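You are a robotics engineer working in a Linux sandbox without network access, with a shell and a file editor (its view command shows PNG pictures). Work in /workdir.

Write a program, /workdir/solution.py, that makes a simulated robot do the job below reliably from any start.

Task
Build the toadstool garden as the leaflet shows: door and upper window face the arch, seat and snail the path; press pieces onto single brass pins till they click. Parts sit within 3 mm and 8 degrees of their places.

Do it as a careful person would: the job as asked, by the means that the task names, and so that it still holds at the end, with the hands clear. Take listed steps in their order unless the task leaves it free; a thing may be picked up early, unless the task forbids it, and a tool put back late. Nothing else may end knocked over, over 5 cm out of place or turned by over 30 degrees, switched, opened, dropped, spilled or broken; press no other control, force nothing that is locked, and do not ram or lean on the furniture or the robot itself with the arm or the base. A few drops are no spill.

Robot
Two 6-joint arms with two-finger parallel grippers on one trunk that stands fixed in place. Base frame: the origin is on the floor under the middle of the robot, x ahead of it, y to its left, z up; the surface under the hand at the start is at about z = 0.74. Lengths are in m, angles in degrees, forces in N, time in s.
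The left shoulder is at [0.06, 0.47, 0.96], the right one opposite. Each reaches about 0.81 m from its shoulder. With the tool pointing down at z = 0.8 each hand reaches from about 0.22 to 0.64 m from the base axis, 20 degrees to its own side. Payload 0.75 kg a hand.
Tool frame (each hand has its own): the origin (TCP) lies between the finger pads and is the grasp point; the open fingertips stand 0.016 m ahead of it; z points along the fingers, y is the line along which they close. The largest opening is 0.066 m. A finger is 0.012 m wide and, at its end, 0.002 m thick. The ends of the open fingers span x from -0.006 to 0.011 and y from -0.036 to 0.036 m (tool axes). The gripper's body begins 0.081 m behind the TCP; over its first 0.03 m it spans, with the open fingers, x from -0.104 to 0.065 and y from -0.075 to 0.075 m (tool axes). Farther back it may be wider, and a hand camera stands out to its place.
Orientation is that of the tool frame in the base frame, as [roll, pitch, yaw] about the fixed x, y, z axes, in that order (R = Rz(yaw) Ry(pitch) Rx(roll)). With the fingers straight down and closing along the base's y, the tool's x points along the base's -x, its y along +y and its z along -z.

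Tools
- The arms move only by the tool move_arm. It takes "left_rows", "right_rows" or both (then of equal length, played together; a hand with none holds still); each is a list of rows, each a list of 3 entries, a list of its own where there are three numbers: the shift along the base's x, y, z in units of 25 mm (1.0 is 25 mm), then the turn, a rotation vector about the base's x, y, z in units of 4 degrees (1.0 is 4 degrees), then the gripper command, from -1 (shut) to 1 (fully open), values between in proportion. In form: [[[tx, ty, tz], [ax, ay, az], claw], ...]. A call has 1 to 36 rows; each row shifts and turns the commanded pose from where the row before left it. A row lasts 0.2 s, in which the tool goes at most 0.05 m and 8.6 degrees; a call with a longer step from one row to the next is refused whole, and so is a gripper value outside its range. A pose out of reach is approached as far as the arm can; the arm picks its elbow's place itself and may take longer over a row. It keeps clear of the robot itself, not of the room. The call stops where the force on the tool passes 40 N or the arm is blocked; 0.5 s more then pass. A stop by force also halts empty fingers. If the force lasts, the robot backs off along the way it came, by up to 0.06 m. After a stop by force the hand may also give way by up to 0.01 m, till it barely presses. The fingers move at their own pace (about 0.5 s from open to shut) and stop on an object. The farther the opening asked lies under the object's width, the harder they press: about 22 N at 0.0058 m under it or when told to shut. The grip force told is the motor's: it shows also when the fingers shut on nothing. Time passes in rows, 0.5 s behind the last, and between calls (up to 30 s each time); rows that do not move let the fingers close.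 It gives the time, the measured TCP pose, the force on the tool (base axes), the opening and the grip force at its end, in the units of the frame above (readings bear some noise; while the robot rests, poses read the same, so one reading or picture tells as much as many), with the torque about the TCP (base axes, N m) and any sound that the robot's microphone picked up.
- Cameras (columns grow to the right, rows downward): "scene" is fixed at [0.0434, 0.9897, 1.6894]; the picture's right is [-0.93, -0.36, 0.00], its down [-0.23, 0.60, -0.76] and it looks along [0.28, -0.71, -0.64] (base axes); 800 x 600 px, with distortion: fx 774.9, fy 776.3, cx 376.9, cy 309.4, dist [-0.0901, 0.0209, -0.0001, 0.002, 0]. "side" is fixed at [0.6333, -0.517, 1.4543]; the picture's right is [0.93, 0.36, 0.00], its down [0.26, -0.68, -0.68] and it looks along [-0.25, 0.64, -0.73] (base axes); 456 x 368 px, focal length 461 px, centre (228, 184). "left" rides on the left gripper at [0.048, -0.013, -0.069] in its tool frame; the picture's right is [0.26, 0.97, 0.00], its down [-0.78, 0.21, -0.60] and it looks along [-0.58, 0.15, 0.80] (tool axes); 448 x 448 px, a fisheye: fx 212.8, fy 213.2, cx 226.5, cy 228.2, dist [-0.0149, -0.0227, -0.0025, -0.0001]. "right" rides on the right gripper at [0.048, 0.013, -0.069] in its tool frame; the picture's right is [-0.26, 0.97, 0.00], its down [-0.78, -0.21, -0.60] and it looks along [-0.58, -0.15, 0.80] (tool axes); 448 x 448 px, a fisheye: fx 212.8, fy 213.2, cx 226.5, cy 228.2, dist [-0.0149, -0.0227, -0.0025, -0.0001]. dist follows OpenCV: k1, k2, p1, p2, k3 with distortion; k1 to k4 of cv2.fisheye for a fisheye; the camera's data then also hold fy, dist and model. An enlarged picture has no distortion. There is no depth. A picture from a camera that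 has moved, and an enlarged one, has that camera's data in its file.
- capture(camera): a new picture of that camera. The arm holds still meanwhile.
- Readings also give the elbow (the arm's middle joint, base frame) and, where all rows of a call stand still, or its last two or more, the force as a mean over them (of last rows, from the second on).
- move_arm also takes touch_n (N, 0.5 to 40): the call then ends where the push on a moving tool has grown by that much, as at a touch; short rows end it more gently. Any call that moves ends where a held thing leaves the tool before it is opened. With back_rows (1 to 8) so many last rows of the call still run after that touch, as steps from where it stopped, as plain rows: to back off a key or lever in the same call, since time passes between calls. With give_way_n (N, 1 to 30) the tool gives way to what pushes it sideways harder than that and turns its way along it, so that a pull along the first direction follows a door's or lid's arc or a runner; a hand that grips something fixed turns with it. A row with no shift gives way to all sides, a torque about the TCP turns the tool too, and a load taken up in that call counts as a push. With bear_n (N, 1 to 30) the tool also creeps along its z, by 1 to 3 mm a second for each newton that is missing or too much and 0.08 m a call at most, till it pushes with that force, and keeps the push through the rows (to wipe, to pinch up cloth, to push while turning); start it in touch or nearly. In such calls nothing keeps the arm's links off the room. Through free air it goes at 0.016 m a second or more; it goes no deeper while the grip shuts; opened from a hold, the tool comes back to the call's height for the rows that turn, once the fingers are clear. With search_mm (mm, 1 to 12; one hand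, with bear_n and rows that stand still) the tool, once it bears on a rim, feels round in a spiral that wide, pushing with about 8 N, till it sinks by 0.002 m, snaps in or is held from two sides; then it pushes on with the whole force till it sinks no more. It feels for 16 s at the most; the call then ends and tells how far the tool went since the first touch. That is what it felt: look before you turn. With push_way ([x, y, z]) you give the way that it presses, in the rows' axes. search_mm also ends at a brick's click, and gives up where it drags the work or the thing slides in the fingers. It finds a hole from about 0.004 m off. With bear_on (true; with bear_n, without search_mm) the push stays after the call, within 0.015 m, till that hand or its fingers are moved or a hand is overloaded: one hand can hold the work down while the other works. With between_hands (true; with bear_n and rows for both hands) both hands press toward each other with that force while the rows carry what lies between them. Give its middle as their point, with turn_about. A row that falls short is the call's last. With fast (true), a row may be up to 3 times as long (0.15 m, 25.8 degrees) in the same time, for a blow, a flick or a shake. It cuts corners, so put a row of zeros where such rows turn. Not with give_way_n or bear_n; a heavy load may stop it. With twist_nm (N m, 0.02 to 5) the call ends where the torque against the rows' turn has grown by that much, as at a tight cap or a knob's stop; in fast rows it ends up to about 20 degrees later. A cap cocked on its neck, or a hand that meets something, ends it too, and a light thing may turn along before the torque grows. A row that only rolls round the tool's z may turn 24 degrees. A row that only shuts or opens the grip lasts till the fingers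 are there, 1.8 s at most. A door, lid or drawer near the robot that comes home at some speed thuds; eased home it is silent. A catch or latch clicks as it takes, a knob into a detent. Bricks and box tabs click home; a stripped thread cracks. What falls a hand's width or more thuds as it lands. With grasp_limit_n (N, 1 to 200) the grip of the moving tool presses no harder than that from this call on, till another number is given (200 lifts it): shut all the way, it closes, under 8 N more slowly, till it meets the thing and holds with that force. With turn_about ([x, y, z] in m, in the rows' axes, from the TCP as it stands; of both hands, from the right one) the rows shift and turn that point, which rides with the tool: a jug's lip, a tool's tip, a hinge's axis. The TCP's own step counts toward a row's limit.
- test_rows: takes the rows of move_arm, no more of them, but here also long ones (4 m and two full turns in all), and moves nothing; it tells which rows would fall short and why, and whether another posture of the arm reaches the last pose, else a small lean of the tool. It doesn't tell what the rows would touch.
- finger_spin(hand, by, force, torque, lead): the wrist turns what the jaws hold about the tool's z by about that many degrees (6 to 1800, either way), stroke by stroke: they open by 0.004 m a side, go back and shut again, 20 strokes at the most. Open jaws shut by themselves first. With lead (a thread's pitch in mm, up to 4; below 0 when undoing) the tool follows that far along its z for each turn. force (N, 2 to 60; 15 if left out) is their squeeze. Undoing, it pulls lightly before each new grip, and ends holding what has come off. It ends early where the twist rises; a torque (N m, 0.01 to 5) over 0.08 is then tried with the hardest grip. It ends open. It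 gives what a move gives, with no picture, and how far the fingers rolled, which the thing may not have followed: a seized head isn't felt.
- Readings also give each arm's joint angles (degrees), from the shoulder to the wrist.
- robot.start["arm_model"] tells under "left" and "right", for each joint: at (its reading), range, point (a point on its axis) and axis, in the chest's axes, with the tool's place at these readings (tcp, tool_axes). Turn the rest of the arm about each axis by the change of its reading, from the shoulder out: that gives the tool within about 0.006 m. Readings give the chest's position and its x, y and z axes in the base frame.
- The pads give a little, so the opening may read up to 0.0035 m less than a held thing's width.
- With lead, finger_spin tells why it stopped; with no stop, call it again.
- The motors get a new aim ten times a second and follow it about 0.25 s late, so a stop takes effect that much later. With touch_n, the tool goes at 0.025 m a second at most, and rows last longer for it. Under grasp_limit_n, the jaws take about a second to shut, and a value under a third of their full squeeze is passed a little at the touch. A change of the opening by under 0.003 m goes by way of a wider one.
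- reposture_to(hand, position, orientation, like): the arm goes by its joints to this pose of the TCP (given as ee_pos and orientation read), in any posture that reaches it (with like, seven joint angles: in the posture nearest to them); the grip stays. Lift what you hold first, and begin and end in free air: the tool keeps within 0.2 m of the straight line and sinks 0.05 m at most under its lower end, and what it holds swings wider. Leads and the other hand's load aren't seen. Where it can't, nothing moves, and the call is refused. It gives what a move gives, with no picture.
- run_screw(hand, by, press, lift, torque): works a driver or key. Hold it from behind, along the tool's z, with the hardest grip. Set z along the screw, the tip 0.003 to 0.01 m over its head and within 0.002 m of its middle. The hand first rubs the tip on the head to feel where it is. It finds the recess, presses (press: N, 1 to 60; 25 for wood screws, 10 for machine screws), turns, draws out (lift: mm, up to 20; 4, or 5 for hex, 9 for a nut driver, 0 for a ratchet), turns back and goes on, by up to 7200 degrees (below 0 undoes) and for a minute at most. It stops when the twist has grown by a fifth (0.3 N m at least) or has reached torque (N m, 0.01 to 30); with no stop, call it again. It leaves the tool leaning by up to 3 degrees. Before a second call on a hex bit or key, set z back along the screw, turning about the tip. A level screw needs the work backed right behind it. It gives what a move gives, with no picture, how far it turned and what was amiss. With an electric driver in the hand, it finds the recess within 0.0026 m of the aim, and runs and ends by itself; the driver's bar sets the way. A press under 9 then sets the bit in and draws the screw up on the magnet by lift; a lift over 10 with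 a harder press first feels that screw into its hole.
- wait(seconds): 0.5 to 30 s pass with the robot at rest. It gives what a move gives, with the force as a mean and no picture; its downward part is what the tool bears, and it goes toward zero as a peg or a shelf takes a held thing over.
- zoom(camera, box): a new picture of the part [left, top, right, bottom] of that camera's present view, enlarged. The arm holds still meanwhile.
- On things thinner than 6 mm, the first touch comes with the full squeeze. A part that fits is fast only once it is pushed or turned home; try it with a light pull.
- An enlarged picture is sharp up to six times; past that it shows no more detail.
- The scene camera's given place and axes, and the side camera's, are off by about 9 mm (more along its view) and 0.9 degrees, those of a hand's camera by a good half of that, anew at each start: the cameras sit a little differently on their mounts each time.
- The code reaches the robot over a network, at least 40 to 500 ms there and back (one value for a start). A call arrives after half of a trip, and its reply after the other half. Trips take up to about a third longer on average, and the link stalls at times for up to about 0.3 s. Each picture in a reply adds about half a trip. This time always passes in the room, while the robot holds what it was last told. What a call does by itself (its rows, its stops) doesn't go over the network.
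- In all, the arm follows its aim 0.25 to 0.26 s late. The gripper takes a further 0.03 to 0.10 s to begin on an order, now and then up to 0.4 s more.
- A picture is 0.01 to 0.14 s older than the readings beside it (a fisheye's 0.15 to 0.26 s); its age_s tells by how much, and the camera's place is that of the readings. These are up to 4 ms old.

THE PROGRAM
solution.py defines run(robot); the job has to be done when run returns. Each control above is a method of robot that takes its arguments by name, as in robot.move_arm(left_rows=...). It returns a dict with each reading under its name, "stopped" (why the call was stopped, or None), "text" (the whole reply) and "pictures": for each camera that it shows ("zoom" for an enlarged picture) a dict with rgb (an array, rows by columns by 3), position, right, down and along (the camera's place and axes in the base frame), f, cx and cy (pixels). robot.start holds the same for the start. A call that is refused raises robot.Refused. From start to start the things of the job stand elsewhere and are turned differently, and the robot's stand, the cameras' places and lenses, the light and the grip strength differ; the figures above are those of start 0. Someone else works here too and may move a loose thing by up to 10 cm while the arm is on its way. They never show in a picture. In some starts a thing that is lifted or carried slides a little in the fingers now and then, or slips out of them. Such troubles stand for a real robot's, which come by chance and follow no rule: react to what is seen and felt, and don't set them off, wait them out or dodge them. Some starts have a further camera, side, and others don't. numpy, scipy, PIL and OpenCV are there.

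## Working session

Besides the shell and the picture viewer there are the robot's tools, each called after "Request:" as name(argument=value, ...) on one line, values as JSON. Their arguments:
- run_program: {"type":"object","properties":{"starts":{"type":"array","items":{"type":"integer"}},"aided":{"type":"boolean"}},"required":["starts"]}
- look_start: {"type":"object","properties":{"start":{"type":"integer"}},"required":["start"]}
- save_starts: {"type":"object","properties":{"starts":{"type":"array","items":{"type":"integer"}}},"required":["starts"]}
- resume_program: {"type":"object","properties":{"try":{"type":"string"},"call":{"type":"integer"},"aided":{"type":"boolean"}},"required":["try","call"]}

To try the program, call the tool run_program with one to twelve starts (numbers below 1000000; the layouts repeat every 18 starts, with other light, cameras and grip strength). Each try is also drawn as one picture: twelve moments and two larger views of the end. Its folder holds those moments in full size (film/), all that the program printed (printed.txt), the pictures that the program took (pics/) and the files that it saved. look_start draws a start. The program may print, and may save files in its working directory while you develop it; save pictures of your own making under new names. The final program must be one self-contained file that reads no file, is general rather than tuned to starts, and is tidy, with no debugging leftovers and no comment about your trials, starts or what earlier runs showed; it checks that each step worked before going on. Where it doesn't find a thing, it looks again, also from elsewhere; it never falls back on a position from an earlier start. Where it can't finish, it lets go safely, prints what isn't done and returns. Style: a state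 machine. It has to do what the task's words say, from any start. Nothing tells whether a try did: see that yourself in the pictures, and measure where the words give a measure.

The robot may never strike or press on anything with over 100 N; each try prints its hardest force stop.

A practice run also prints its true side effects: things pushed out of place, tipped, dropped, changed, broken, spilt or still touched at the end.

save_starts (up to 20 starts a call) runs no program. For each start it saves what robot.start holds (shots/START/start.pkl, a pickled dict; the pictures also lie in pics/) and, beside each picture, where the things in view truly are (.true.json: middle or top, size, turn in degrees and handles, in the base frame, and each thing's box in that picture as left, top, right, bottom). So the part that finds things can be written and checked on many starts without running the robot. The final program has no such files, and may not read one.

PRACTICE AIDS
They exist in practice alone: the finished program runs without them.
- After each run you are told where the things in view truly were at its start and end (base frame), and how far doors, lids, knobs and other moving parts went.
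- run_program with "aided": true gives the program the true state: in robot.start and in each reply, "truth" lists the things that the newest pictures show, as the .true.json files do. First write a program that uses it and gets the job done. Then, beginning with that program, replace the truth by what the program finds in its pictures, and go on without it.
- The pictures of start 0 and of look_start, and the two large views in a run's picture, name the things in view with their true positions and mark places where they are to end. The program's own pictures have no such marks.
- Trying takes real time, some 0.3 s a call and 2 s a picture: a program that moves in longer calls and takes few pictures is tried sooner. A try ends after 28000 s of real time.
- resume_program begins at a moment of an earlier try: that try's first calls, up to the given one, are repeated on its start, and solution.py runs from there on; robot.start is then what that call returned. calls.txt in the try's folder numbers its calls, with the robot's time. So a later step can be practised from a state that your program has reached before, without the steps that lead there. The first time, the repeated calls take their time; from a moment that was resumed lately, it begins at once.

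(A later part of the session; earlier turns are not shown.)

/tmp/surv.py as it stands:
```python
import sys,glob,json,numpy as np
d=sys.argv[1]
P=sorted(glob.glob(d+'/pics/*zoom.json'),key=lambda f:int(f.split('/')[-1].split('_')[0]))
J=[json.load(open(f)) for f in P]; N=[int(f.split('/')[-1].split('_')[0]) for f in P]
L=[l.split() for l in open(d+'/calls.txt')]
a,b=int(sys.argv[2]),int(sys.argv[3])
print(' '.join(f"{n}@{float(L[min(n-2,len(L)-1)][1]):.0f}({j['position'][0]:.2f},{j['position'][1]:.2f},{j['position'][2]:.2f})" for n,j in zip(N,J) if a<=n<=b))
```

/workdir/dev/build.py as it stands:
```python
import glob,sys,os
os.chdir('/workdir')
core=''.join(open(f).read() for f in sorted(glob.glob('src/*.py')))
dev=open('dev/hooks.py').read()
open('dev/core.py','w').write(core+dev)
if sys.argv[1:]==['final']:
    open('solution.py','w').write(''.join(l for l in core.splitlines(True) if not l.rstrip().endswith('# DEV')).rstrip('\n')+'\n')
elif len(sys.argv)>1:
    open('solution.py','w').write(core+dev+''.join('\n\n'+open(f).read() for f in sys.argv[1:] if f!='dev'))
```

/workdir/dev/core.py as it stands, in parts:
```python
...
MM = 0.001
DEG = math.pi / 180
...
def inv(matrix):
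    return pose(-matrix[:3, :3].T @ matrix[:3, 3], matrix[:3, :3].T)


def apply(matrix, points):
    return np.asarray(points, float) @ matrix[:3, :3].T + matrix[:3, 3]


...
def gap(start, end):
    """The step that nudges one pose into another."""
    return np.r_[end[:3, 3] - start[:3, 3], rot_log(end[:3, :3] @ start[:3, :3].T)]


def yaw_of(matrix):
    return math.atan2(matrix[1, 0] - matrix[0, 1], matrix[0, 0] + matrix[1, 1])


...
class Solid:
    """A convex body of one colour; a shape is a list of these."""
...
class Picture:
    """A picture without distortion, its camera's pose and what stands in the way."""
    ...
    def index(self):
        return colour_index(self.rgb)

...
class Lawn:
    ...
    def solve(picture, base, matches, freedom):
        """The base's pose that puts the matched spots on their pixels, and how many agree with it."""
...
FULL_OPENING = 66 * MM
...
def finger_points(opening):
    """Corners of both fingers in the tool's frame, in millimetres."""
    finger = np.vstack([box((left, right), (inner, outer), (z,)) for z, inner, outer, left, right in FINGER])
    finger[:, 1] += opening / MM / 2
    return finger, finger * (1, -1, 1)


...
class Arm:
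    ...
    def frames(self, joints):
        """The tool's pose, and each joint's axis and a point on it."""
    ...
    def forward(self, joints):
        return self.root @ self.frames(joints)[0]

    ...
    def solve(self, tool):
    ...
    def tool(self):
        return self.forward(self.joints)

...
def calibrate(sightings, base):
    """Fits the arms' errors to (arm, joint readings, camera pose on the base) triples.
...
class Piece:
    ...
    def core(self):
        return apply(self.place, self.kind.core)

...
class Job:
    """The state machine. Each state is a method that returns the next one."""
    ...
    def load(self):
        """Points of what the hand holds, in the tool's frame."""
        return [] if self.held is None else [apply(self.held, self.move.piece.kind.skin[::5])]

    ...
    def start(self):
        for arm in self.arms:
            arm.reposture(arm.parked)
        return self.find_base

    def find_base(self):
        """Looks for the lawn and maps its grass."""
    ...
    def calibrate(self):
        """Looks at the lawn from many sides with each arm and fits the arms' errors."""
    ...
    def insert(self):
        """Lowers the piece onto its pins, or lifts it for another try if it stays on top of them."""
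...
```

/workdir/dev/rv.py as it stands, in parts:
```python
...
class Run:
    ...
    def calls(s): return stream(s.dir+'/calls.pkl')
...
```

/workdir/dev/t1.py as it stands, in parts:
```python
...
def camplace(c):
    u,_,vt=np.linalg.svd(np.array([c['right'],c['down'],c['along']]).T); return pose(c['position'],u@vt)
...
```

```bash
cd /workdir && cat src/f_lawn.py; sed -n 1,110p src/i_room.py
```

```text
# ---------------------------------------------------------------- the lawn as a ruler

def green_patches(picture, height):
    """Rough poses of the base: the green patches of about its size, the largest first."""
    green = cv2.morphologyEx(greenish(picture.rgb).astype(np.uint8), cv2.MORPH_OPEN, np.ones((3, 3)))
    borders = cv2.findContours(green, cv2.RETR_EXTERNAL, cv2.CHAIN_APPROX_SIMPLE)[0]
    for border in sorted(borders, key=cv2.contourArea, reverse=True)[:3]:
        flat = picture.onto_level(border[:, 0], height)[:, :2]
        middle, sides, angle = cv2.minAreaRect(flat.astype(np.float32))
        if 0.06 < min(sides) and 0.12 < max(sides) < 0.4:
            yield upright(*middle, height, (angle if sides[0] > sides[1] else angle + 90) * DEG)


class Lawn:
    """A map of the grass, made from one picture of the whole base."""

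    CELL = 0.35 * MM

    def __init__(self, picture, base):
        self.texture, self.mask = self.flatten(picture, base)[:2]
        self.keypoints = self.describe(self.texture, self.mask)

    def spots(self, cells, border=0.0):
        flat = np.asarray(cells, float) * self.CELL - LAWN_SIZE / 2 - border
        return np.c_[flat, np.zeros(len(flat))]

    def flatten(self, picture, base, border=0.0):
        """The grain of the grass seen from straight above, and where there is grass."""
        size = ((LAWN_SIZE + 2 * border) / self.CELL).astype(int)
        warp = picture.homography(base @ pose(self.spots([(0, 0)], border)[0]), self.CELL)
        flat = cv2.warpPerspective(picture.rgb, warp, tuple(size), flags=cv2.WARP_INVERSE_MAP | cv2.INTER_CUBIC)
        mask = cv2.morphologyEx(greenish(flat).astype(np.uint8), cv2.MORPH_CLOSE, np.ones((3, 3)))
        mask = cv2.erode(mask, np.ones((5, 5))).astype(np.float32)
        grain = cv2.GaussianBlur(np.log(np.maximum(flat[..., 0] + flat[..., 1], 0) + 8), (0, 0), 1.0)
        shade = cv2.GaussianBlur(grain * mask, (0, 0), 7) / (cv2.GaussianBlur(mask, (0, 0), 7) + 1e-3)
        return (grain - shade) * mask, mask, warp

    @staticmethod
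    def describe(texture, mask):
        grey = np.clip(128 + 600 * texture, 0, 255).astype(np.uint8)
        sift = cv2.SIFT_create(2500, contrastThreshold=0.02)
        keypoints, descriptors = sift.detectAndCompute(grey, mask.astype(np.uint8))
        return np.float32([keypoint.pt for keypoint in keypoints]), descriptors

    def match_keypoints(self, picture, base):
        texture, mask, warp = self.flatten(picture, base, 0.06)
        cells, descriptors = self.describe(texture, mask)
        if len(cells) < 12:
            return None
        pairs = np.array([(best.queryIdx, best.trainIdx)
                          for best, second in cv2.BFMatcher().knnMatch(descriptors, self.keypoints[1], 2)
                          if best.distance < 0.8 * second.distance])
        if len(pairs) < 12:
            return None
        here, there = cells[pairs[:, 0]], self.keypoints[0][pairs[:, 1]]
        agree = cv2.findHomography(here, there, cv2.RANSAC, 3)[1].ravel() > 0
        if agree.sum() < 12:
            return None
        return self.spots(there[agree]), cv2.perspectiveTransform(here[None, agree], warp)[0]

    def match_patches(self, picture, base, span):
        texture, mask, warp = self.flatten(picture, base)
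        half, edge = 12, 12 + span
        usable = np.minimum(cv2.blur(mask, (2 * half,) * 2), cv2.blur(self.mask, (2 * half,) * 2)) > 0.9
        here, there = [], []
        for y, x in np.argwhere(usable[edge:-edge:20, edge:-edge:20]) * 20 + edge:
            scores = cv2.matchTemplate(self.texture[y - edge:y + edge + 1, x - edge:x + edge + 1],
                                       texture[y - half:y + half + 1, x - half:x + half + 1], cv2.TM_CCOEFF_NORMED)
            _, peak, _, (i, j) = cv2.minMaxLoc(scores)
            if peak > 0.6 and 0 < i < 2 * span and 0 < j < 2 * span:
                low, high = scores[[j, j - 1], [i - 1, i]], scores[[j, j + 1], [i + 1, i]]
                here.append((x, y))
                there.append((x + i - span, y + j - span) + (low - high) / (2 * (low + high - 2 * peak) - 1e-9))
        if len(here) < 12:
            return None
        return self.spots(there), cv2.perspectiveTransform(np.float64([here]), warp)[0]

    @staticmethod
    def solve(picture, base, matches, freedom):
        """The base's pose that puts the matched spots on their pixels, and how many agree with it."""
        spots, pixels = matches
        pivot = pose(spots.mean(0))
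        place = prior = base @ pivot
        for width in (30, 10, 3, 1, 0.5, 0.3, 0.3):
            world = apply(place, spots - pivot[:3, 3])
            misses = pixels - picture.project(world)
            weights = np.repeat(1 / (width ** 2 + (misses ** 2).sum(1)), 2)
            slopes = picture.slopes(world, place[:3, 3]).reshape(-1, 6)
            stiffness = slopes.T @ (slopes * weights[:, None]) + np.diag(freedom ** -2.0)
            pull = slopes.T @ (weights * misses.ravel()) + gap(place, prior) / freedom ** 2
            place = nudged(place, np.linalg.solve(stiffness, pull))
        return place @ inv(pivot), np.sum(norm(misses, axis=1) < 1)

    def locate(self, picture, base, freedom=FREE):
        """Pose of the base as this picture shows it, or None."""
        for rough in (False, True):
            if rough:
                matches = self.match_keypoints(picture, base)
                if matches is None:
                    return None
                base = self.solve(picture, base, matches, FREE)[0]
            place = base
            for span in (10, 4):
                matches = self.match_patches(picture, place, span)
                if matches is None:
                    break
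                place, agreeing = self.solve(picture, place, matches, freedom)
                if agreeing < max(10, 0.6 * len(matches[0])):
                    break
            else:
                return place
        return None


# ---------------------------------------------------------------- room to move

PASSING_HEIGHT = 18 * MM
FINGER_SKIN = skin([Solid("black", finger_points(0)[0])], 4 * MM)
HAND_SKIN = skin([Solid("black", box(*sides)) for sides in (
    ((-24, 24), (-75, 75), (-72, -100)),     # rail
    ((20, 65), (-32, 32), (-69, -100)),      # hand camera
    ((-110, -20), (-24, 24), (-92, -135)),   # housing on the other side
    ((-38, 38), (-35, 35), (-100, -235)))], 10 * MM)


def hand_points(opening):
    finger = FINGER_SKIN + (0, opening / 2, 0)
    return np.vstack([finger, finger * (1, -1, 1), HAND_SKIN])


def cells_of(points):
    columns, rows = np.clip(((points[:, :2] - CORNER) / CELL).round().astype(int), 0, np.subtract(CELLS, 1)).T
    return rows, columns


def heights_of(point_sets):
    heights = np.zeros(CELLS[::-1], np.float32)
    for points in point_sets:
        np.maximum.at(heights, cells_of(points), points[:, 2].astype(np.float32))
    return cv2.morphologyEx(heights, cv2.MORPH_CLOSE, np.ones((3, 3)))


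def find_mat(pictures, table):
    """The cells of the table's map that the craft mat covers."""
    seen = np.max([on_level(picture, picture.likeness("mat"), table) for picture in pictures], 0) > 0.8
    seen = cv2.morphologyEx(seen.astype(np.uint8), cv2.MORPH_OPEN, np.ones((5, 5)))
    outlines = cv2.findContours(seen, cv2.RETR_EXTERNAL, cv2.CHAIN_APPROX_SIMPLE)[0]
    if not outlines:
        raise Trouble("the mat was not seen")
    return cv2.fillConvexPoly(seen * 0, cv2.convexHull(max(outlines, key=cv2.contourArea)), 1) > 0


def carve_clutter(pictures, table, mat, known):
    """Heights of all that is neither table nor one of the known (shape, place) pairs.

    Space is free where enough pictures look through it onto the table, or into a known thing up to its far side.
    """
    edge = CORNER[1] + CELL * np.argmax(mat.sum(1) > 40)
    cells = CORNER + CELL * np.moveaxis(np.indices(CELLS[::-1])[::-1], 0, -1)
    levels = table + np.arange(0.005, 0.1, 0.01)
    votes = np.zeros((len(levels), *CELLS[::-1]), np.int16)
    for picture in pictures:
        eye, pixels = picture.place[:2, 3], np.moveaxis(np.indices(picture.size[::-1])[::-1], 0, -1)
        next_bench = picture.onto_level(pixels, table)[..., 1] < edge
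        tops = [picture.likeness(colour) for colour in ("mat", "wood")]
        tops += [picture.likeness(colour) * next_bench for colour in ("grey", "black")]
        sight = (cv2.blur(np.max(tops, 0), (3, 3)) > 0.65).astype(np.float32)
        far_sides = [max(norm(apply(place, solid.points)[:, :2] - eye, axis=1).max() for solid in shape) + 0.012
                     for shape, place in known]
        for far_side, (shape, place) in sorted(zip(far_sides, known), key=lambda pair: -pair[0]):
            if picture.holds(picture.project(place[:3, 3]), -150):
                sight[picture.cover(shape, place, 5)] = far_side
        sight = cv2.morphologyEx(sight, cv2.MORPH_CLOSE, np.ones((7, 7)))
        sight = np.where(sight > 0, sight, -1) * picture.open_view
        seen = np.array([on_level(picture, sight, level) for level in levels])
        votes += 3 * (seen > norm(cells - eye, axis=2)) - (seen < 0)
    solid = np.cumprod(votes <= 0, 0, np.uint8)
    heights = (solid[0] * (table + 0.005 + 0.01 * solid.sum(0))).astype(np.float32)
    return cv2.morphologyEx(heights, cv2.MORPH_OPEN, np.ones((3, 3)))


class Room:
    """The heights of all that stands on the table, grown by one margin after another.

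    Of the clutter only an upper bound is known, so the hand may brush that bound if there is no other way.
    """

    def __init__(self, known, clutter, table, mat):
        self.table, self.mat = table, mat
        heights = np.maximum(known, clutter)
        self.certain = np.maximum(known, cv2.erode(clutter, np.ones((25, 25))))
        layers = [heights]
        for k in range(7):
            layers.append(cv2.dilate(layers[-1], cv2.getStructuringElement(k % 2, (3, 3))) + 0.4 * CELL)
        self.heights, self.layers = heights, np.stack(layers, -1)
        self.skyline = cv2.dilate(np.maximum(heights, np.float32(table)), np.ones((25, 25))) + PASSING_HEIGHT

    def crowding(self, points):
        """A cost that grows as the points come near anything; infinite if they would hit it."""
        cells, levels = cells_of(points), points[:, 2]
        if levels.min() < self.table + 0.5 * MM or (levels <= self.certain[cells]).any():
            return math.inf
        within = levels[:, None] <= self.layers[cells]
        clearance = CELL * (np.sum(~within.any(0)) - 1)
        return (max(0.01 - clearance, 0) / 0.0033) ** 2 + 5 * within[:, 0].sum()

    def lift_needed(self, points):
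        """How much the points must rise to pass over everything near them."""
        return np.max(self.skyline[cells_of(points)] - points[:, 2])

    def free_spots(self, radius):
        """(cost, point) of the roomiest place in each part of the mat and of the lawn."""
        spots = []
        for level, cost in ((self.table, 0), (self.table + LAWN_HEIGHT, 3)):
            flat = self.mat & (np.abs(np.maximum(self.heights, self.table) - level) < 2 * MM)
            space = cv2.distanceTransform(flat.astype(np.uint8), cv2.DIST_L2, 3) * CELL - radius
            for x, y in itertools.product(np.arange(0.28, 0.6, 0.08), np.arange(-0.36, 0.32, 0.08)):
                points = box(np.linspace(x, x + 0.075, 16), np.linspace(y, y + 0.075, 16), (level,))
                spaces = space[cells_of(points)]
                if spaces.max() > 7 * MM:
                    spots.append((cost + (12 * MM / spaces.max()) ** 2, points[spaces.argmax()]))
        return sorted(spots, key=lambda spot: spot[0])
```

```bash
cd /workdir && cat dev/hooks.py dev/x_drop.py dev/unaided.py; cat dev/tr.py; grep -n "DEV" src/k_job.py src/g_arm.py | cut -c1-220
```

```text
# ---------------------------------------------------------------- development hooks
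import pickle, time, traceback, resource
np.set_printoptions(precision=1, suppress=True, linewidth=200)
DEVS = dict(robot=None, shots=0, job=None)
def log(*a):
    if DEVS['robot'] is not None:
        with open('log.txt', 'a') as f: print(f"{DEVS['robot'].clock:.0f}/{DEVS['robot'].calls}", *[round(float(x), 2) if isinstance(x, (float, np.floating)) else x for x in a], file=f)
def keep_shot(arm, reply):
    if DEVS['robot'] is None: return
    d = dict(reply['pictures']['zoom']); d['rgb'] = cv2.imencode('.jpg', d['rgb'], [1, 97, cv2.IMWRITE_JPEG_SAMPLING_FACTOR, cv2.IMWRITE_JPEG_SAMPLING_FACTOR_444])[1]
    DEVS['shots'] += 1; log('   shot', DEVS['shots'] - 1)
    with open('shots.pkl', 'ab') as f: pickle.dump(dict(side=arm.side, data=d, q=arm.read_joints, opening=arm.opening, tool=arm.tool, mount=arm.mount, gain=arm.gain), f)
def keep(tag, *a):
    if DEVS['robot'] is None: return
    with open('keep.pkl', 'ab') as f: pickle.dump((tag, DEVS['shots'] - 1, a), f)
def heard(reply):
    lines = [l for l in reply['text'].split('\n') if l and not l.startswith(('left_', 'right_', 'clock', 'chest', 'left joints', 'right joints', 'stops so far'))]
    if lines or reply['stopped']: log('   !', reply['stopped'], lines)
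class Rec:
    def __init__(s, robot): s._r = robot; s.start = robot.start; s.Refused = robot.Refused; s.clock = 0; s.calls = 0
    def __getattr__(s, name):
        def call(**kw):
            r = getattr(s._r, name)(**kw); s.clock = r.get('clock', s.clock); s.calls += 1
            with open('calls.pkl', 'ab') as f: pickle.dump((name, kw, {k: v for k, v in r.items() if k != 'pictures'}), f)
            return r
        return call
def six(step): return np.asarray(step) / ([MM] * 3 + [DEG] * 3)
plain_run = globals().get('run')
def run(robot):
    DEVS['robot'] = robot = Rec(robot); pickle.dump({k: v for k, v in robot.start.items() if k != 'pictures'} | {'pictures': {k: {a: b for a, b in v.items() if a != 'rgb'} for k, v in robot.start['pictures'].items()}}, open('start.pkl', 'wb'))
    try: plain_run(robot)
    except Exception: log(traceback.format_exc()); print(traceback.format_exc()[-400:])
    print('cpu', round(time.process_time()), 'shots', DEVS['shots'], 'MB', resource.getrusage(0).ru_maxrss // 1000)

def topple_pieces(plan):
    """fault injection: drops the first piece of each listed kind, leaning, just after it was lifted"""
    import os
    start = int(os.getcwd().split('_start')[1]); todo = list(plan.get(start, ())); carry = Job.carry; rng = np.random.default_rng(start)
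    globals()['MOST_TROUBLES'] = 20
    def dropping(self):
        name, arm = self.move.piece.kind.name, self.arm
        if name in todo and not self.replans:
            place = arm.tool @ self.held
            for _ in range(60):
                axis = place[:3, 0] * rng.choice((-1, 1)) if self.move.piece.kind.period in (math.pi, 2 * math.pi) and self.move.piece.kind not in STOREYS else rot((0, 0, rng.uniform(0, 7)))[0]
                angle = (42 if self.move.piece.kind.radius < 25 * MM and self.move.piece.kind not in (WELL, TEA_LIGHT, UPPER) else 72) * DEG
                pad = pose(apply(arm.tool, PAD)); tool = raised(pad @ pose(turn=rot(axis * angle)) @ inv(pad) @ arm.tool, 0.01)
                for lift in (0, .01, .02, .03):
                    t = raised(tool, lift)
                    if arm.reaches(t) and self.room().crowding(apply(t, hand_points(arm.opening + 0.02))) < 8:
                        todo.remove(name); log('INJECT drop', name, lift); self.go(t)
                        arm.set_fingers(min(arm.opening + 0.02, FULL_OPENING)); arm.slide(arm.within_reach(raised(arm.tool, 0.05))); arm.set_fingers(0)
                        return carry(self)
        return carry(self)
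    Job.carry = dropping

def misturn(plan):
    """fault injection: the survey gives a storey a wrong turn, once"""
    import os
    start = int(os.getcwd().split('_start')[1]); todo = dict(plan.get(start, {})); begin = Job.choose
    def choose(self):
        for piece in self.loose:
            if piece.kind.name in todo and len(self.built) >= 15 and piece.turn_seen:
                log('INJECT turn', piece.kind.name); piece.place = piece.place @ upright(0, 0, 0, todo.pop(piece.kind.name) * DEG)
        return begin(self)
    Job.choose = choose

def forget_piece(plan):
    """fault injection: one piece is ticked off without having been placed"""
    import os
    start = int(os.getcwd().split('_start')[1]); todo = list(plan.get(start, ())); choose = Job.choose
    def lying(self):
        for index in todo[:]:
            slot = LEAFLET[index]
            if len(self.built) == index:
                todo.remove(index); slot = slot if slot not in self.built else next(s for s in LEAFLET if s.kind is slot.kind and s not in self.built)
                self.loose.remove(next(p for p in self.loose if p.kind is slot.kind)); self.built[slot] = slot.place; log('INJECT forget', slot.kind.name)
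        return choose(self)
    Job.choose = lying

def overreach(starts):
    """fault injection: steers outward above the garden till the arm is at its end"""
    import os
    todo = [int(os.getcwd().split('_start')[1]) in starts]; insert = Job.insert
    def stretching(self):
        if todo[0] and len(self.built) == 1:
            todo[0] = False; arm = self.arm; log('INJECT reach'); arm.slide(arm.within_reach(raised(arm.tool, 0.03)))
            out = rot((0, 0, arm.bearing(arm.tool[:3, 3]))) @ (0.012, 0, 0)
            for _ in range(25): arm.steer(pose(out) @ arm.tool, PAD)
        return insert(self)
    Job.insert = stretching

def stray_pieces(plan):
    """fault injection: pieces are first stood on the lawn, in the way of a slot"""
    import os
    start = int(os.getcwd().split('_start')[1]); todo = list(plan.get(start, ())); choose = Job.choose
    def chooser(self):
        while todo:
            name, spot = todo.pop(0); goal = self.base @ upright(spot[0] * MM, spot[1] * MM, 0, spot[2] * DEG)
            moves = [(p := self.planner(piece)).carry(p.picks, alike(piece.kind, goal)) for piece in self.loose if piece.kind.name == name and piece.place[2, 3] < self.base[2, 3] - 0.005]
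            if self.begin(cheapest(moves)): log('INJECT stray', name); self.stale = True; return self.approach
        return choose(self)
    Job.choose = chooser

def misaim(plan):
    """fault injection: a piece for two pins is brought down turned about one post, and let go unchecked"""
    import os
    start = int(os.getcwd().split('_start')[1]); todo = list(plan.get(start, ())); insert = Job.insert
    def wrong(self):
        move, arm = self.move, self.arm; kind = move.piece.kind
        hit = next((t for t in todo if t[0] == kind.name), None)
        if not hit or self.tries or self.replans: return insert(self)
        todo.remove(hit); log('INJECT misaim', hit)
        arm.slide(self.holding(move.place, kind.depth + 0.011)); self.take_aim((1, 0.3, 1, 1, 2, 1))
        posts = [s.points.mean(0) * (1, 1, 0) for s in kind.shape[:2]]; post = min(posts, key=lambda p: norm(p - move.grasp.spot))
        place = move.place @ pose(post, rot((0, 0, hit[1] * DEG))) @ pose(-post); foot = apply(self.held, post)
        arm.slide(self.holding(place, kind.depth + 0.009))
        arm.descend(self.holding(place, kind.depth + 0.5 * MM), foot, 0.5 * MM)
        for height in np.array([8, 6.5, 4.5, 1]) * MM: arm.steer(self.holding(place, height), foot, True)
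        for force in (2, 4, 7): arm.press(foot, force)
        log('  injected height', self.height() / MM); arm.ease()
        return self.release
    Job.insert = wrong

def stop_after(count):
    choose = Job.choose
    Job.choose = lambda self: self.finish if len(self.built) >= count else choose(self)
misaim({152: [('fence', 9), ('fence', -15), ('arch', 8)], 156: [('fence', -9), ('seat', 25), ('arch', -11)], 157: [('arch', 14), ('snail', 35), ('fence', -7)], 158: [('fence', 7), ('arch', -20), ('snail', 15)],
        159: [('fence', 20), ('seat', -14), ('fence', 11)], 160: [('fence', -11), ('snail', -22), ('seat', 12)]})
stop_after(7)
"""pictures of an unaided run, with the calibration of a dev run on the same start"""
from rv import *
import json
def upic(r,d,n,side,opening):
    a=r.A[side]; J=json.load(open(f'{d}/pics/{n:03d}_zoom.json')); J['rgb']=cv2.imread(f'{d}/pics/{n:03d}_zoom.png')[...,::-1]
    cam=pose(J['position'],Rotation.from_matrix(np.array([J[k] for k in('right','down','along')]).T).as_matrix())
    tool=a.forward(a.solve(cam@inv(a.told_mount))+a.offsets)
    return Picture(J,tool@a.mount,a.gain,[Solid('black',apply(inv(a.mount),p*MM)/MM) for p in finger_points(opening)]),tool
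def overlay(p,kind,places,size=448):
    sc=3; im=cv2.resize((255*np.clip(p.rgb/240,0,1)**0.8).astype(np.uint8),None,fx=sc,fy=sc,interpolation=cv2.INTER_CUBIC)
    for pl,c in zip(places,((0,255,255),(255,0,255),(255,255,0))):
        for q in ((trace(p,kind.shape,pl,spacing=4).pixels+.5)*sc).astype(int): cv2.circle(im,tuple(q.tolist()),2,c,-1)
    c=(p.project(apply(places[0],(0,0,kind.height/2)))*sc).astype(int); h=330; c=np.clip(c,h,448*sc-h)
    return cv2.resize(im[c[1]-h:c[1]+h,c[0]-h:c[0]+h],(size,size),interpolation=cv2.INTER_AREA)[::-1,::-1].copy()
if __name__=='__main__':
    r=Run(29,108); d='/workdir/runs/028_start108'; ims=[]; held=None
    for n,sp in ((484,(1.5,.4,1.5,2,3,3)),(486,(1,.3,1,1,2,1)),(500,(1,.3,1,1,3,1))):
        p,tool=upic(r,d,n,'left',0.026); tilt=math.atan2(-tool[2,0],-tool[2,2])/DEG
        if held is None: held=inv(hand_at(np.array([0,0,.024]),0,round(tilt,-1)))
        place=tool@held; fit=fit_held(p,ORANGE,tool,place,sp,[]); s=find_slipped(p,ORANGE,tool,held,[])
        pad=lambda h:h@pose((0,0,.024))
        print(n,tilt,fit.support,fit.length,six(gap(pad(held),pad(inv(tool)@fit.place))),'slipped',s.support,s.length,six(gap(pad(held),pad(inv(tool)@s.place))), 'foot', apply(inv(r.base),fit.place[:3,3])/MM)
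        ims.append(overlay(p,ORANGE,[place,fit.place,s.place])); held=inv(tool)@fit.place
    show(ims,3)
"""truth analysis: python tr.py RUN : jumps of loose things and in-hand errors"""
from rv import *
NAMES={'picket fence':FENCE,'rose arch':ARCH,'blue garden seat':SEAT,'orange snail':SNAIL,'battery tea light':TEA_LIGHT,'lower cottage storey':LOWER,'upper cottage storey':UPPER,'red cottage roof':ROOF,'stone well':WELL,'tiny yellow toadstool':YELLOW,'tiny purple toadstool':PURPLE,'tiny orange toadstool':ORANGE}
def truths(r): return [c[2].get('truth') for c in r.calls() if c[0]=='zoom']
if __name__=='__main__':
  for d in sorted(glob.glob(f'/workdir/runs/{int(sys.argv[1]):03d}_start*')):
    r=Run(int(sys.argv[1]),int(d.split('_start')[1])); T=truths(r); out=[]; rows=[]
    for t,i,a in r.keep:
        if t in('held','look') and T[i]:
            k=K[a[0]]; c=[x for x in T[i] if NAMES.get(x['name']) is k]
            if not c: continue
            P=apply(a[1],k.skin); mid=apply(a[1],(k.skin.max(0)+k.skin.min(0))/2); x=min(c,key=lambda x:norm(x['centre']-mid)); e=(x['centre']-mid)/MM
            rows.append((i,t,k,e,x,a[1],mid))
    X=np.array([[1,*r[6][:2]] for r in rows]); E=np.array([r[3] for r in rows]); w=np.ones(len(E))
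    for _ in range(5): res=E-X@np.linalg.lstsq(X*w[:,None],E*w[:,None],rcond=None)[0]; w=1/np.sqrt(1+(res**2).sum(1))
    for (i,t,k,_,x,p,_),e in zip(rows,res):
        if norm(e)>float(sys.argv[2]) or x['tilt']>4: out.append(f"{i}{t[0]}:{k.name[:3]}{e.round().astype(int)}t{x['tilt']}/{lean_of(p)/DEG:.0f}".replace(' ',','))
    print(d.split('_start')[1],' '.join(out)[:700])
src/k_job.py:125:            log('ref', fit.support)  # DEV
src/k_job.py:146:        log('cal', misfit, len(sightings), self.base[:3, 3] / MM, yaw_of(self.base) / DEG)  # DEV
src/k_job.py:147:        keep('cal', self.base, {arm.side: (arm.offsets, arm.mount, arm.gain, arm.root) for arm in self.arms})  # DEV
src/k_job.py:171:        log('survey', len(self.loose), [(p.kind.name[:4], *(p.place[:2, 3] / MM).round().astype(int).tolist(), round(yaw_of(p.place) / DEG)) + (('LYING', round(lean_of(p.place) / DEG)) if p.fallen else (
src/k_job.py:172:        keep('survey', [(p.kind.name, p.place) for p in self.loose], self.base, {LEAFLET.index(s): p for s, p in self.built.items()})  # DEV
src/k_job.py:192:            log('   filled', slot.kind.name, fit.support, fit.length)  # DEV
src/k_job.py:243:        g = move.grasp; log('ITEM' if self.held is None else 'REPLAN', move.piece.kind.name, move.slot.spot if move.slot else f'aside {move.place[:2, 3] / MM}', 'from', move.piece.place[:2, 3] / MM, g.ar
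src/k_job.py:308:        keep('look', piece.kind.name, fit.place); log('  look', fit.support, six(gap(piece.place, fit.place)))  # DEV
src/k_job.py:325:        log('  down', six(gap(tool, arm.tool)))  # DEV
src/k_job.py:329:                log('  askew', arm.opening / MM, grasp.width / MM)  # DEV
src/k_job.py:332:        log('  shut', arm.opening / MM, grasp.width / MM, six(gap(tool, arm.tool)))  # DEV
src/k_job.py:375:        pad = lambda h: h @ pose(move.grasp.spot); keep('held', kind.name, fit.place); log('  held', fit.support, fit.length, six(gap(pad(self.held), pad(inv(arm.tool) @ fit.place))), arm.opening / MM)  
src/k_job.py:387:        log('  change', six(change), self.arm.inverse(self.holding(self.move.place))[1] / DEG)  # DEV
src/k_job.py:396:        log('  lawn', None if base is None else six(gap(move.place, base @ move.own))); keep('lawn', base, move.own)  # DEV
src/k_job.py:405:            log('  under', fit.support, fit.length, six(gap(place, fit.place @ inv(expected) @ place)))  # DEV
src/k_job.py:422:        log('  over', six(gap(place, arm.tool @ self.held)))  # DEV
src/k_job.py:428:        log('  in', six(gap(place, arm.tool @ self.held)), arm.clicked)  # DEV
src/k_job.py:432:                log('  feel', force, six(gap(place, arm.tool @ self.held)), arm.clicked)  # DEV
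src/k_job.py:443:            log('  press', force, six(gap(self.move.place, arm.tool @ self.held)), arm.clicked)  # DEV
src/k_job.py:449:        log(' SEATED', kind.name, self.tries, six(gap(self.move.place, arm.tool @ self.held)), arm.clicked)  # DEV
src/k_job.py:459:            log('  centre', miss / MM)  # DEV
src/k_job.py:468:        log('  RETRY')  # DEV
src/k_job.py:500:        log('  left', six(gap(top, arm.tool)))  # DEV
src/k_job.py:520:            log('  cocked', fit.support, fit.length, cocked.support, cocked.length, six(gap(move.place, cocked.place)))  # DEV
src/k_job.py:522:        keep('check', kind.name, fit.place); log(' CHECK', kind.name, fit.support, six(gap(move.place, fit.place)))  # DEV
src/k_job.py:537:        keep('face', piece.kind.name, piece.place); log(' FACE', picture is not None, turn, found[0], missed[0], wrap(scores.argmax() * 3, 360), scores.max(), scores[range(-2, 3)].max())  # DEV
src/k_job.py:553:        log('TROUBLE', trouble)  # DEV
src/g_arm.py:141:            heard(self.reply)  # DEV
src/g_arm.py:217:        log('    steer', wanted[:3] / MM, best / MM, '->', self.miss(tool, point) / MM, gap(self.tool, tool)[3:] / DEG)  # DEV
src/g_arm.py:312:        keep_shot(self, reply)  # DEV
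```

```bash
cd /workdir && grep -h " cal " runs/0{2[4-9],3*,4*}_start*/log.txt 2>/dev/null | awk '{print $3":"$4}' | sort -n | tr '\n' ' '; echo; python /tmp/surv.py runs/044_start180 0 140 | fold -w 230; cat dev/rv.py | head -60
```

```text
0.43:20 0.47:20 0.49:20 0.51:20 0.51:20 0.52:20 0.52:20 0.52:20 0.53:20 0.55:20 0.55:20 0.55:20 0.56:20 0.57:20 0.57:20 0.57:20 0.58:20 0.58:20 0.59:20 0.59:20 0.59:20 0.6:20 0.6:20 0.6:20 0.6:20 0.6:20 0.61:20 0.62:20 0.62:20 0.62:20 0.62:20 0.62:20 0.62:20 0.63:20 0.64:20 0.64:20 0.65:20 0.65:20 0.66:20 0.67:18 0.68:20 0.68:20 0.69:20 0.7:20 0.72:20 0.72:20 0.73:20 0.73:20 0.74:20 0.82:20 1.1:20 1.12:20 12.63:20 13.27:20 17.13:20 
5@8(0.37,0.14,1.10) 7@10(0.42,0.18,1.07) 10@16(0.41,0.17,1.07) 12@22(0.33,0.10,0.93) 15@26(0.17,0.24,0.96) 17@32(0.33,0.23,0.88) 20@41(0.43,0.27,0.90) 22@46(0.52,0.25,0.96) 25@51(0.32,0.35,1.04) 28@60(0.42,0.20,0.94) 30@65(0.41,0.
14,0.93) 33@74(0.37,0.09,0.96) 37@83(0.36,-0.04,1.01) 40@87(0.49,-0.08,0.89) 43@96(0.38,-0.19,0.96) 45@101(0.38,-0.04,0.88) 48@105(0.31,0.06,0.89) 50@110(0.27,0.07,0.90) 53@116(0.26,-0.05,1.04) 55@118(0.36,0.00,0.91) 58@124(0.43,0
.01,0.89) 60@130(0.47,-0.07,0.92) 67@143(0.36,0.14,1.10) 69@148(0.42,0.18,1.07) 71@154(0.41,0.17,1.07) 74@162(0.33,0.10,0.93) 76@167(0.17,0.24,0.96) 79@176(0.32,0.23,0.88) 81@181(0.43,0.27,0.90) 84@186(0.52,0.25,0.96) 86@190(0.32,
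0.35,1.04) 89@198(0.42,0.20,0.94) 91@203(0.41,0.14,0.93) 94@208(0.37,0.09,0.96) 98@217(0.36,-0.04,1.01) 100@223(0.49,-0.08,0.89) 103@226(0.38,-0.19,0.96) 105@228(0.38,-0.04,0.88) 107@232(0.31,0.06,0.89) 110@242(0.27,0.07,0.90) 112
@246(0.26,-0.05,1.04) 115@251(0.36,-0.00,0.91) 117@256(0.43,0.01,0.89) 119@262(0.47,-0.07,0.92) 125@279(0.36,0.14,1.11) 127@284(0.42,0.18,1.07) 130@290(0.41,0.17,1.07) 132@294(0.33,0.10,0.93) 134@299(0.17,0.24,0.96) 137@307(0.33,0
.23,0.88) 139@311(0.43,0.27,0.90)
"""run viewer: Run(n,start).pic(i), .sheet([...])"""
from t1 import *
import glob,os
def stream(p):
    out=[]
    if not os.path.exists(p): return out
    with open(p,'rb') as f:
        while True:
            try: out.append(pickle.load(f))
            except EOFError: return out
K={k.name:k for k in KINDS}
class Run:
    def __init__(s,n,start=None):
        s.dir=glob.glob(f'/workdir/runs/{n:03d}_start{"*" if start is None else start}')[0]; s.shots=stream(s.dir+'/shots.pkl'); s.keep=stream(s.dir+'/keep.pkl'); s.start=pickle.load(open(s.dir+'/start.pkl','rb'))
        s.A={k:Arm(types.SimpleNamespace(start=s.start),k) for k in('left','right')}
        for t,i,a in s.keep:
            if t=='cal':
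                s.base=a[0]
                for k,v in a[1].items(): s.A[k].offsets,s.A[k].mount,s.A[k].gain,s.A[k].root=v
    def pic(s,i):
        x=dict(s.shots[i])
        if int(s.dir.split('/')[-1][:3])<=32: x['gain']=(GRASS+12)/(GRASS/x['gain']+12)
        pass; d=dict(x['data']); d['rgb']=cv2.imdecode(d['rgb'],1)
        return Picture(d,x['tool']@x['mount'],x['gain'],[Solid('black',apply(inv(x['mount']),p*MM)/MM) for p in finger_points(x['opening'])])
    def image(s,i,size=300,crop=1.0):
        p=s.pic(i); sc=2; im=cv2.resize((255*np.clip(p.rgb/240,0,1)**0.8).astype(np.uint8),None,fx=sc,fy=sc,interpolation=cv2.INTER_CUBIC); c=np.array([448,448])
        for t,j,a in s.keep:
            if j==i and len(a)==2 and isinstance(a[0],str):
                for q in ((trace(p,K[a[0]].shape,a[1],spacing=4).pixels+.5)*sc).astype(int): cv2.circle(im,tuple(q.tolist()),1 if crop<.7 else 2,(0,255,255),-1)
                c=(p.project(apply(a[1],(0,0,K[a[0]].height/2)))*sc).astype(int)
        h=int(448*crop); c=np.clip(c,h,896-h); im=cv2.resize(im[c[1]-h:c[1]+h,c[0]-h:c[0]+h],(size,size),interpolation=cv2.INTER_AREA)[::-1,::-1].copy()
        cv2.putText(im,str(i),(3,14),0,0.5,(255,255,0),1); return im
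    def calls(s): return stream(s.dir+'/calls.pkl')
def sheet(n,start,idx,cols=5,size=300,crop=1.0):
    r=Run(n,start); show([r.image(i,size,crop) for i in idx],cols)
def job_at(r,k=0):
    """Job rebuilt as it was after its k-th survey"""
    t,i,a=[x for x in r.keep if x[0]=='survey'][k]
    j=Job.__new__(Job); j.__dict__.update(Job(types.SimpleNamespace(start=r.start)).__dict__); j.arms=tuple(r.A.values()); j.base=a[1]; j.table=a[1][2,3]-LAWN_HEIGHT
    j.loose=[Piece(K[n],p) for n,p in a[0]]; j.built={LEAFLET[n]:p for n,p in a[2].items()}; j.pics=[r.pic(n) for n in range(i-(19 if int(r.dir.split('/')[-1][:3])>19 else 17),i+1)]
    j.mat=find_mat(j.pics,j.table); j.clutter=carve_clutter(j.pics,j.table,j.mat,[(p.kind.shape,p.place) for p in j.pieces()]+[(PLINTH,j.base)]); return j
def topview(j,clutter=True):
    W=[on_level(p,p.open_view.astype(np.float32),j.table) for p in j.pics]; im=sum(on_level(p,p.rgb,j.table)*w[...,None] for p,w in zip(j.pics,W))/(sum(W)[...,None]+1e-3)
    im=np.clip(im,0,255).astype(np.uint8); H=j.clutter; c=cv2.applyColorMap(np.clip((H-j.table)/0.2*255,0,255).astype(np.uint8),cv2.COLORMAP_JET)[...,::-1]; m=(H>j.table)&clutter
    im[m]=im[m]*0.55+c[m]*0.45; return im.transpose(1,0,2)[::-1,::-1].copy()
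if __name__=='__main__':
    a=sys.argv; sheet(int(a[1]),int(a[2]),eval(a[3]),*[eval(x) for x in a[4:]])
```

```bash
cd /workdir && grep -l " cal 1[0-9]\." runs/*/log.txt; grep -h -A1 " cal 1[0-9]\." runs/*/log.txt | cut -c1-150; cat > /tmp/before.py <<'E'
"""pictures just before each re-survey of an unaided run"""
import sys,glob,json,numpy as np
for d in sys.argv[1:]:
    P=sorted(glob.glob(d+'/pics/*zoom.json'),key=lambda f:int(f.split('/')[-1].split('_')[0]))
    J=[json.load(open(f)) for f in P]; N=[int(f.split('/')[-1].split('_')[0]) for f in P]
    F=[round(j.get('f') or j.get('focal') or j.get('fx')) for j in J]; Z=[j['position'][2] for j in J]
    out=[]
    for i in range(3,len(N)-8):
        if N[i+7]-N[i]<=20 and not (N[i+6]-N[i-1]<=20) and N[i]>130: out.append(N[i-3:i+3])
    print(d,out)
E
python /tmp/before.py runs/042_start162 runs/044_start180 runs/043_start175 runs/044_start184
```

```text
runs/025_start83/log.txt
runs/032_start119/log.txt
runs/037_start138/log.txt
103/47 cal 17.13 20 [482.7 148.2 754.2] -89.59
103/47 TROUBLE the views of the lawn do not agree
--
105/47 cal 13.27 20 [471.5 137.2 758.1] -89.83
105/47 TROUBLE the views of the lawn do not agree
--
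104/48 cal 12.63 20 [496.6 -14.6 755.3] -84.6
104/48 TROUBLE the views of the lawn do not agree
runs/042_start162 [[339, 343, 353, 367, 370, 372], [677, 694, 697, 707, 709, 711]]
runs/044_start180 [[880, 883, 886, 897, 900, 902]]
runs/043_start175 [[758, 761, 765, 777, 779, 781], [858, 863, 867, 879, 881, 883]]
runs/044_start184 [[734, 747, 750, 761, 763, 765]]
```

```bash
cd /workdir && python - <<'E'
import cv2,numpy as np
L=[('042_start162',(694,697,709,711)),('044_start180',(883,886,900,902)),('043_start175',(765,779,867,881))]
ims=[]
for d,ns in L:
    for n in ns:
        im=cv2.resize(cv2.imread(f'runs/{d}/pics/{n:03d}_zoom.png'),(300,300),interpolation=cv2.INTER_AREA)[::-1,::-1].copy(); cv2.putText(im,f'{d[-3:]}:{n}',(3,14),0,0.5,(0,255,255),1); ims.append(im)
cv2.imwrite('dev/v.png',np.vstack([np.hstack(ims[i:i+4]) for i in range(0,len(ims),4)]))
E
grep -h "left the tool" -B6 runs/0{2[4-9],3*,4*}_start*/log.txt | grep "ITEM\|left the tool" | grep -v TROUBLE | cut -c1-170 | head -30
```

```text
893/694    ! stopped in row 8 (left hand): the held thing left the tool; the commanded pose is now the measured one ['stopped in row 8 (left hand): the held thing left th
771/577    ! stopped in row 10 (right hand): the held thing left the tool; the commanded pose is now the measured one ['stopped in row 10 (right hand): the held thing lef
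869/695    ! stopped in row 8 (left hand): the held thing left the tool; the commanded pose is now the measured one ['stopped in row 8 (left hand): the held thing left th
1076/661    ! stopped in row 9 (left hand): the held thing left the tool; the commanded pose is now the measured one ['stopped in row 9 (left hand): the held thing left t
1125/708    ! stopped in row 9 (right hand): the held thing left the tool; the commanded pose is now the measured one ['stopped in row 9 (right hand): the held thing left
1094/647    ! stopped in row 8 (left hand): the held thing left the tool; the commanded pose is now the measured one ['stopped in row 8 (left hand): the held thing left t
```

View /workdir/dev/v.png

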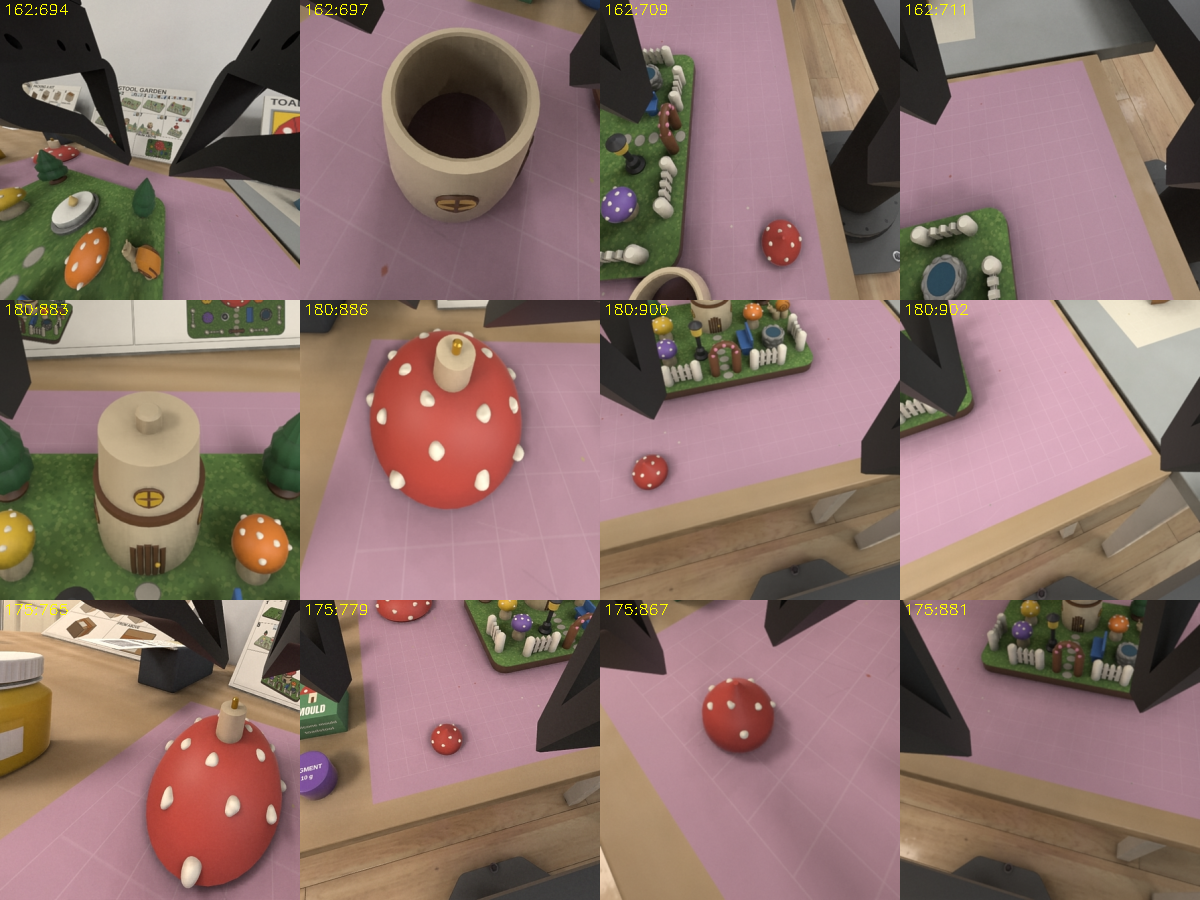

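Request:
save_starts(starts=[180,184])

```text
shots/180: start.pkl, pics/000_scene.true.json, pics/000_right.true.json, pics/000_left.true.json, pics/000_side.true.json
shots/184: start.pkl, pics/000_scene.true.json, pics/000_right.true.json, pics/000_left.true.json, pics/000_side.true.json
```

```bash
cd /workdir && for r in 025_start83 032_start119 037_start138; do grep " cal " runs/$r/log.txt; done; cat dev/t1.py | head -20; cat runs/044_start180/pics/012_zoom.json
```

```text
103/47 cal 17.13 20 [482.7 148.2 754.2] -89.59
201/91 cal 0.67 18 [492.2 147.3 758.3] -90.28
105/47 cal 13.27 20 [471.5 137.2 758.1] -89.83
214/95 cal 0.59 20 [476.4 139.5 758.3] -90.13
104/48 cal 12.63 20 [496.6 -14.6 755.3] -84.6
206/96 cal 0.61 20 [497.2 -13.4 758.6] -84.51
import sys; sys.path.insert(0,'/workdir/dev')
from core import *
import pickle,time
np.set_printoptions(precision=2,suppress=True,linewidth=170)
def camplace(c):
    u,_,vt=np.linalg.svd(np.array([c['right'],c['down'],c['along']]).T); return pose(c['position'],u@vt)
def draw(pic,shape,place,others=(),scale=2,img=None,col=(0,255,255)):
    im=cv2.resize(np.clip(pic.rgb*1.25,0,255).astype(np.uint8),None,fx=scale,fy=scale,interpolation=cv2.INTER_CUBIC) if img is None else img
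    o=trace(pic,shape,place,others,spacing=2)
    for p in ((o.pixels+0.5)*scale-0.5).round().astype(int): im[p[1],p[0]]=col
    return im
def show(ims,cols=3,name='v'):
    h=max(i.shape[0] for i in ims); w=max(i.shape[1] for i in ims)
    ims=[np.pad(i,((0,h-i.shape[0]),(0,w-i.shape[1]),(0,0))) for i in ims]
    ims+= [0*ims[0]]*(-len(ims)%cols)
    cv2.imwrite(f'/workdir/dev/{name}.png',np.vstack([np.hstack(ims[i:i+cols]) for i in range(0,len(ims),cols)])[...,::-1])
import types
def load(path):
    D=pickle.load(open(path,'rb')); A={}
    for side,v in D['arms'].items():
{"position": [0.3276, 0.0998, 0.9317], "right": [-0.0902, 0.9959, -0.0034], "down": [0.785, 0.0732, 0.6152], "along": [0.6129, 0.0529, -0.7883], "f": 494.0, "cx": 223.8, "cy": 310.5, "age_s": 0.242}
```

```bash
cd /workdir && cat > dev/replay.py <<'E'
"""replays the looking part of an unaided run on its saved pictures"""
from t1 import *
import core,glob,json
class Replay:
    def __init__(s,run,start):
        s.dir=glob.glob(f'/workdir/runs/{run:03d}_start{start}')[0]
        s.job=Job(types.SimpleNamespace(start=pickle.load(open(f'/workdir/shots/{start}/start.pkl','rb'))))
        s.N=sorted(int(f.split('/')[-1].split('_')[0]) for f in glob.glob(s.dir+'/pics/*zoom.json')); s.k=0
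        s.job.go=lambda *a,**k: None
        for a in s.job.arms: a.snap=lambda point,half,a=a: s.snap(a); a.reposture=lambda t:None
    def snap(s,a,opening=FULL_OPENING):
        n=s.N[s.k]; s.k+=1; J=json.load(open(f'{s.dir}/pics/{n:03d}_zoom.json')); J['rgb']=cv2.imread(f'{s.dir}/pics/{n:03d}_zoom.png')[...,::-1]
        a.read_joints=a.solve(camplace(J)@inv(a.told_mount))
        p=Picture(J,a.tool@a.mount,a.gain,[Solid('black',apply(inv(a.mount),p*MM)/MM) for p in finger_points(opening)]); p.n=n; return p
    def seek(s,n): s.k=s.N.index(n)
if __name__=='__main__':
    r=Replay(int(sys.argv[1]),int(sys.argv[2])); j=r.job; plain=core.calibrate
    def loud(sightings,base):
        place,misfit=plain(sightings,base); print('misfit',misfit,len(sightings),place[:3,3],yaw_of(place)/DEG)
        print(' '.join(f"{a.side[0]}{norm(e[:3])/MM:.1f}/{norm(e[3:])/DEG:.2f}" for a,q,c in sightings for e in [gap(a.forward(q+a.offsets)@a.mount,place@c)])); return place,misfit
    core.calibrate=loud
    for _ in range(3):
        try: j.find_base(); print(r.N[r.k]); j.calibrate(); break
        except Trouble as t: print(t)
E
python dev/build.py >/dev/null; cd dev && python replay.py 44 180
```

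```text
10
misfit 0.5214004861887024 20 [0.48 0.11 0.76] -89.70282294159098
l0.3/0.05 l0.2/0.02 l0.3/0.05 l0.1/0.03 l0.1/0.03 l0.2/0.04 l0.5/0.03 l0.3/0.04 l0.3/0.03 l0.3/0.04 r0.1/0.07 r0.1/0.04 r0.1/0.04 r0.1/0.03 r0.1/0.04 r0.1/0.05 r0.1/0.04 r0.3/0.01 r0.1/0.01 r0.2/0.03
```

```bash
cd /workdir/dev && cat > /tmp/c1.py <<'E'
import sys; sys.path.insert(0,'/workdir/dev')
from rv import *
for n,s in ((25,83),(32,119),(37,138)):
    r=Run(n,s); C=r.calls(); out=[]
    print([k for k in [c for c in C if c[0]=='zoom'][0][2]][:30])
    for i,x in enumerate(r.shots[:24]):
        a=r.A[x['side']]; e=gap(a.frames(x['q'])[0]@a.told_mount,camplace(x['data'])); out.append(f"{norm(e[:3])/MM:.1f}/{norm(e[3:])/DEG:.2f}")
    print(' '.join(out))
E
python /tmp/c1.py
```

```text
['stopped', 'text', '1.03 times; it has an f, cx and cy of its own', 'truth']
1.1/0.05 1.1/0.08 0.7/0.11 0.7/0.03 0.8/0.03 1.3/0.05 1.7/0.06 1.7/0.12 1.1/0.09 1.7/0.08 0.7/0.11 0.7/0.05 0.8/0.14 0.5/0.09 0.5/0.11 1.2/0.05 0.7/0.07 0.4/0.12 0.4/0.05 1.1/0.09 0.6/0.14 0.5/0.16 1.3/0.03 1.1/0.02
['stopped', 'text', '1.02 times; it has an f, cx and cy of its own', 'truth']
1.2/0.18 1.1/0.18 1.0/0.16 0.2/0.09 0.7/0.11 1.1/0.14 1.4/0.18 1.7/0.21 1.5/0.18 1.6/0.16 0.7/0.14 0.6/0.07 0.7/0.16 0.8/0.17 0.6/0.11 0.8/0.15 0.6/0.04 0.5/0.11 0.3/0.11 0.4/0.15 0.5/0.17 0.6/0.17 1.1/0.14 1.1/0.13
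['stopped', 'text', '1.02 times; it has an f, cx and cy of its own', 'truth']
1.0/0.06 0.4/0.12 0.6/0.03 0.3/0.11 0.4/0.06 0.4/0.15 0.3/0.08 0.1/0.13 0.2/0.08 0.1/0.07 0.3/0.17 0.6/0.17 1.2/0.11 0.7/0.12 1.2/0.08 1.1/0.08 1.8/0.16 1.7/0.17 1.6/0.11 1.3/0.14 0.8/0.04 0.9/0.05 1.3/0.11 0.4/0.12
```

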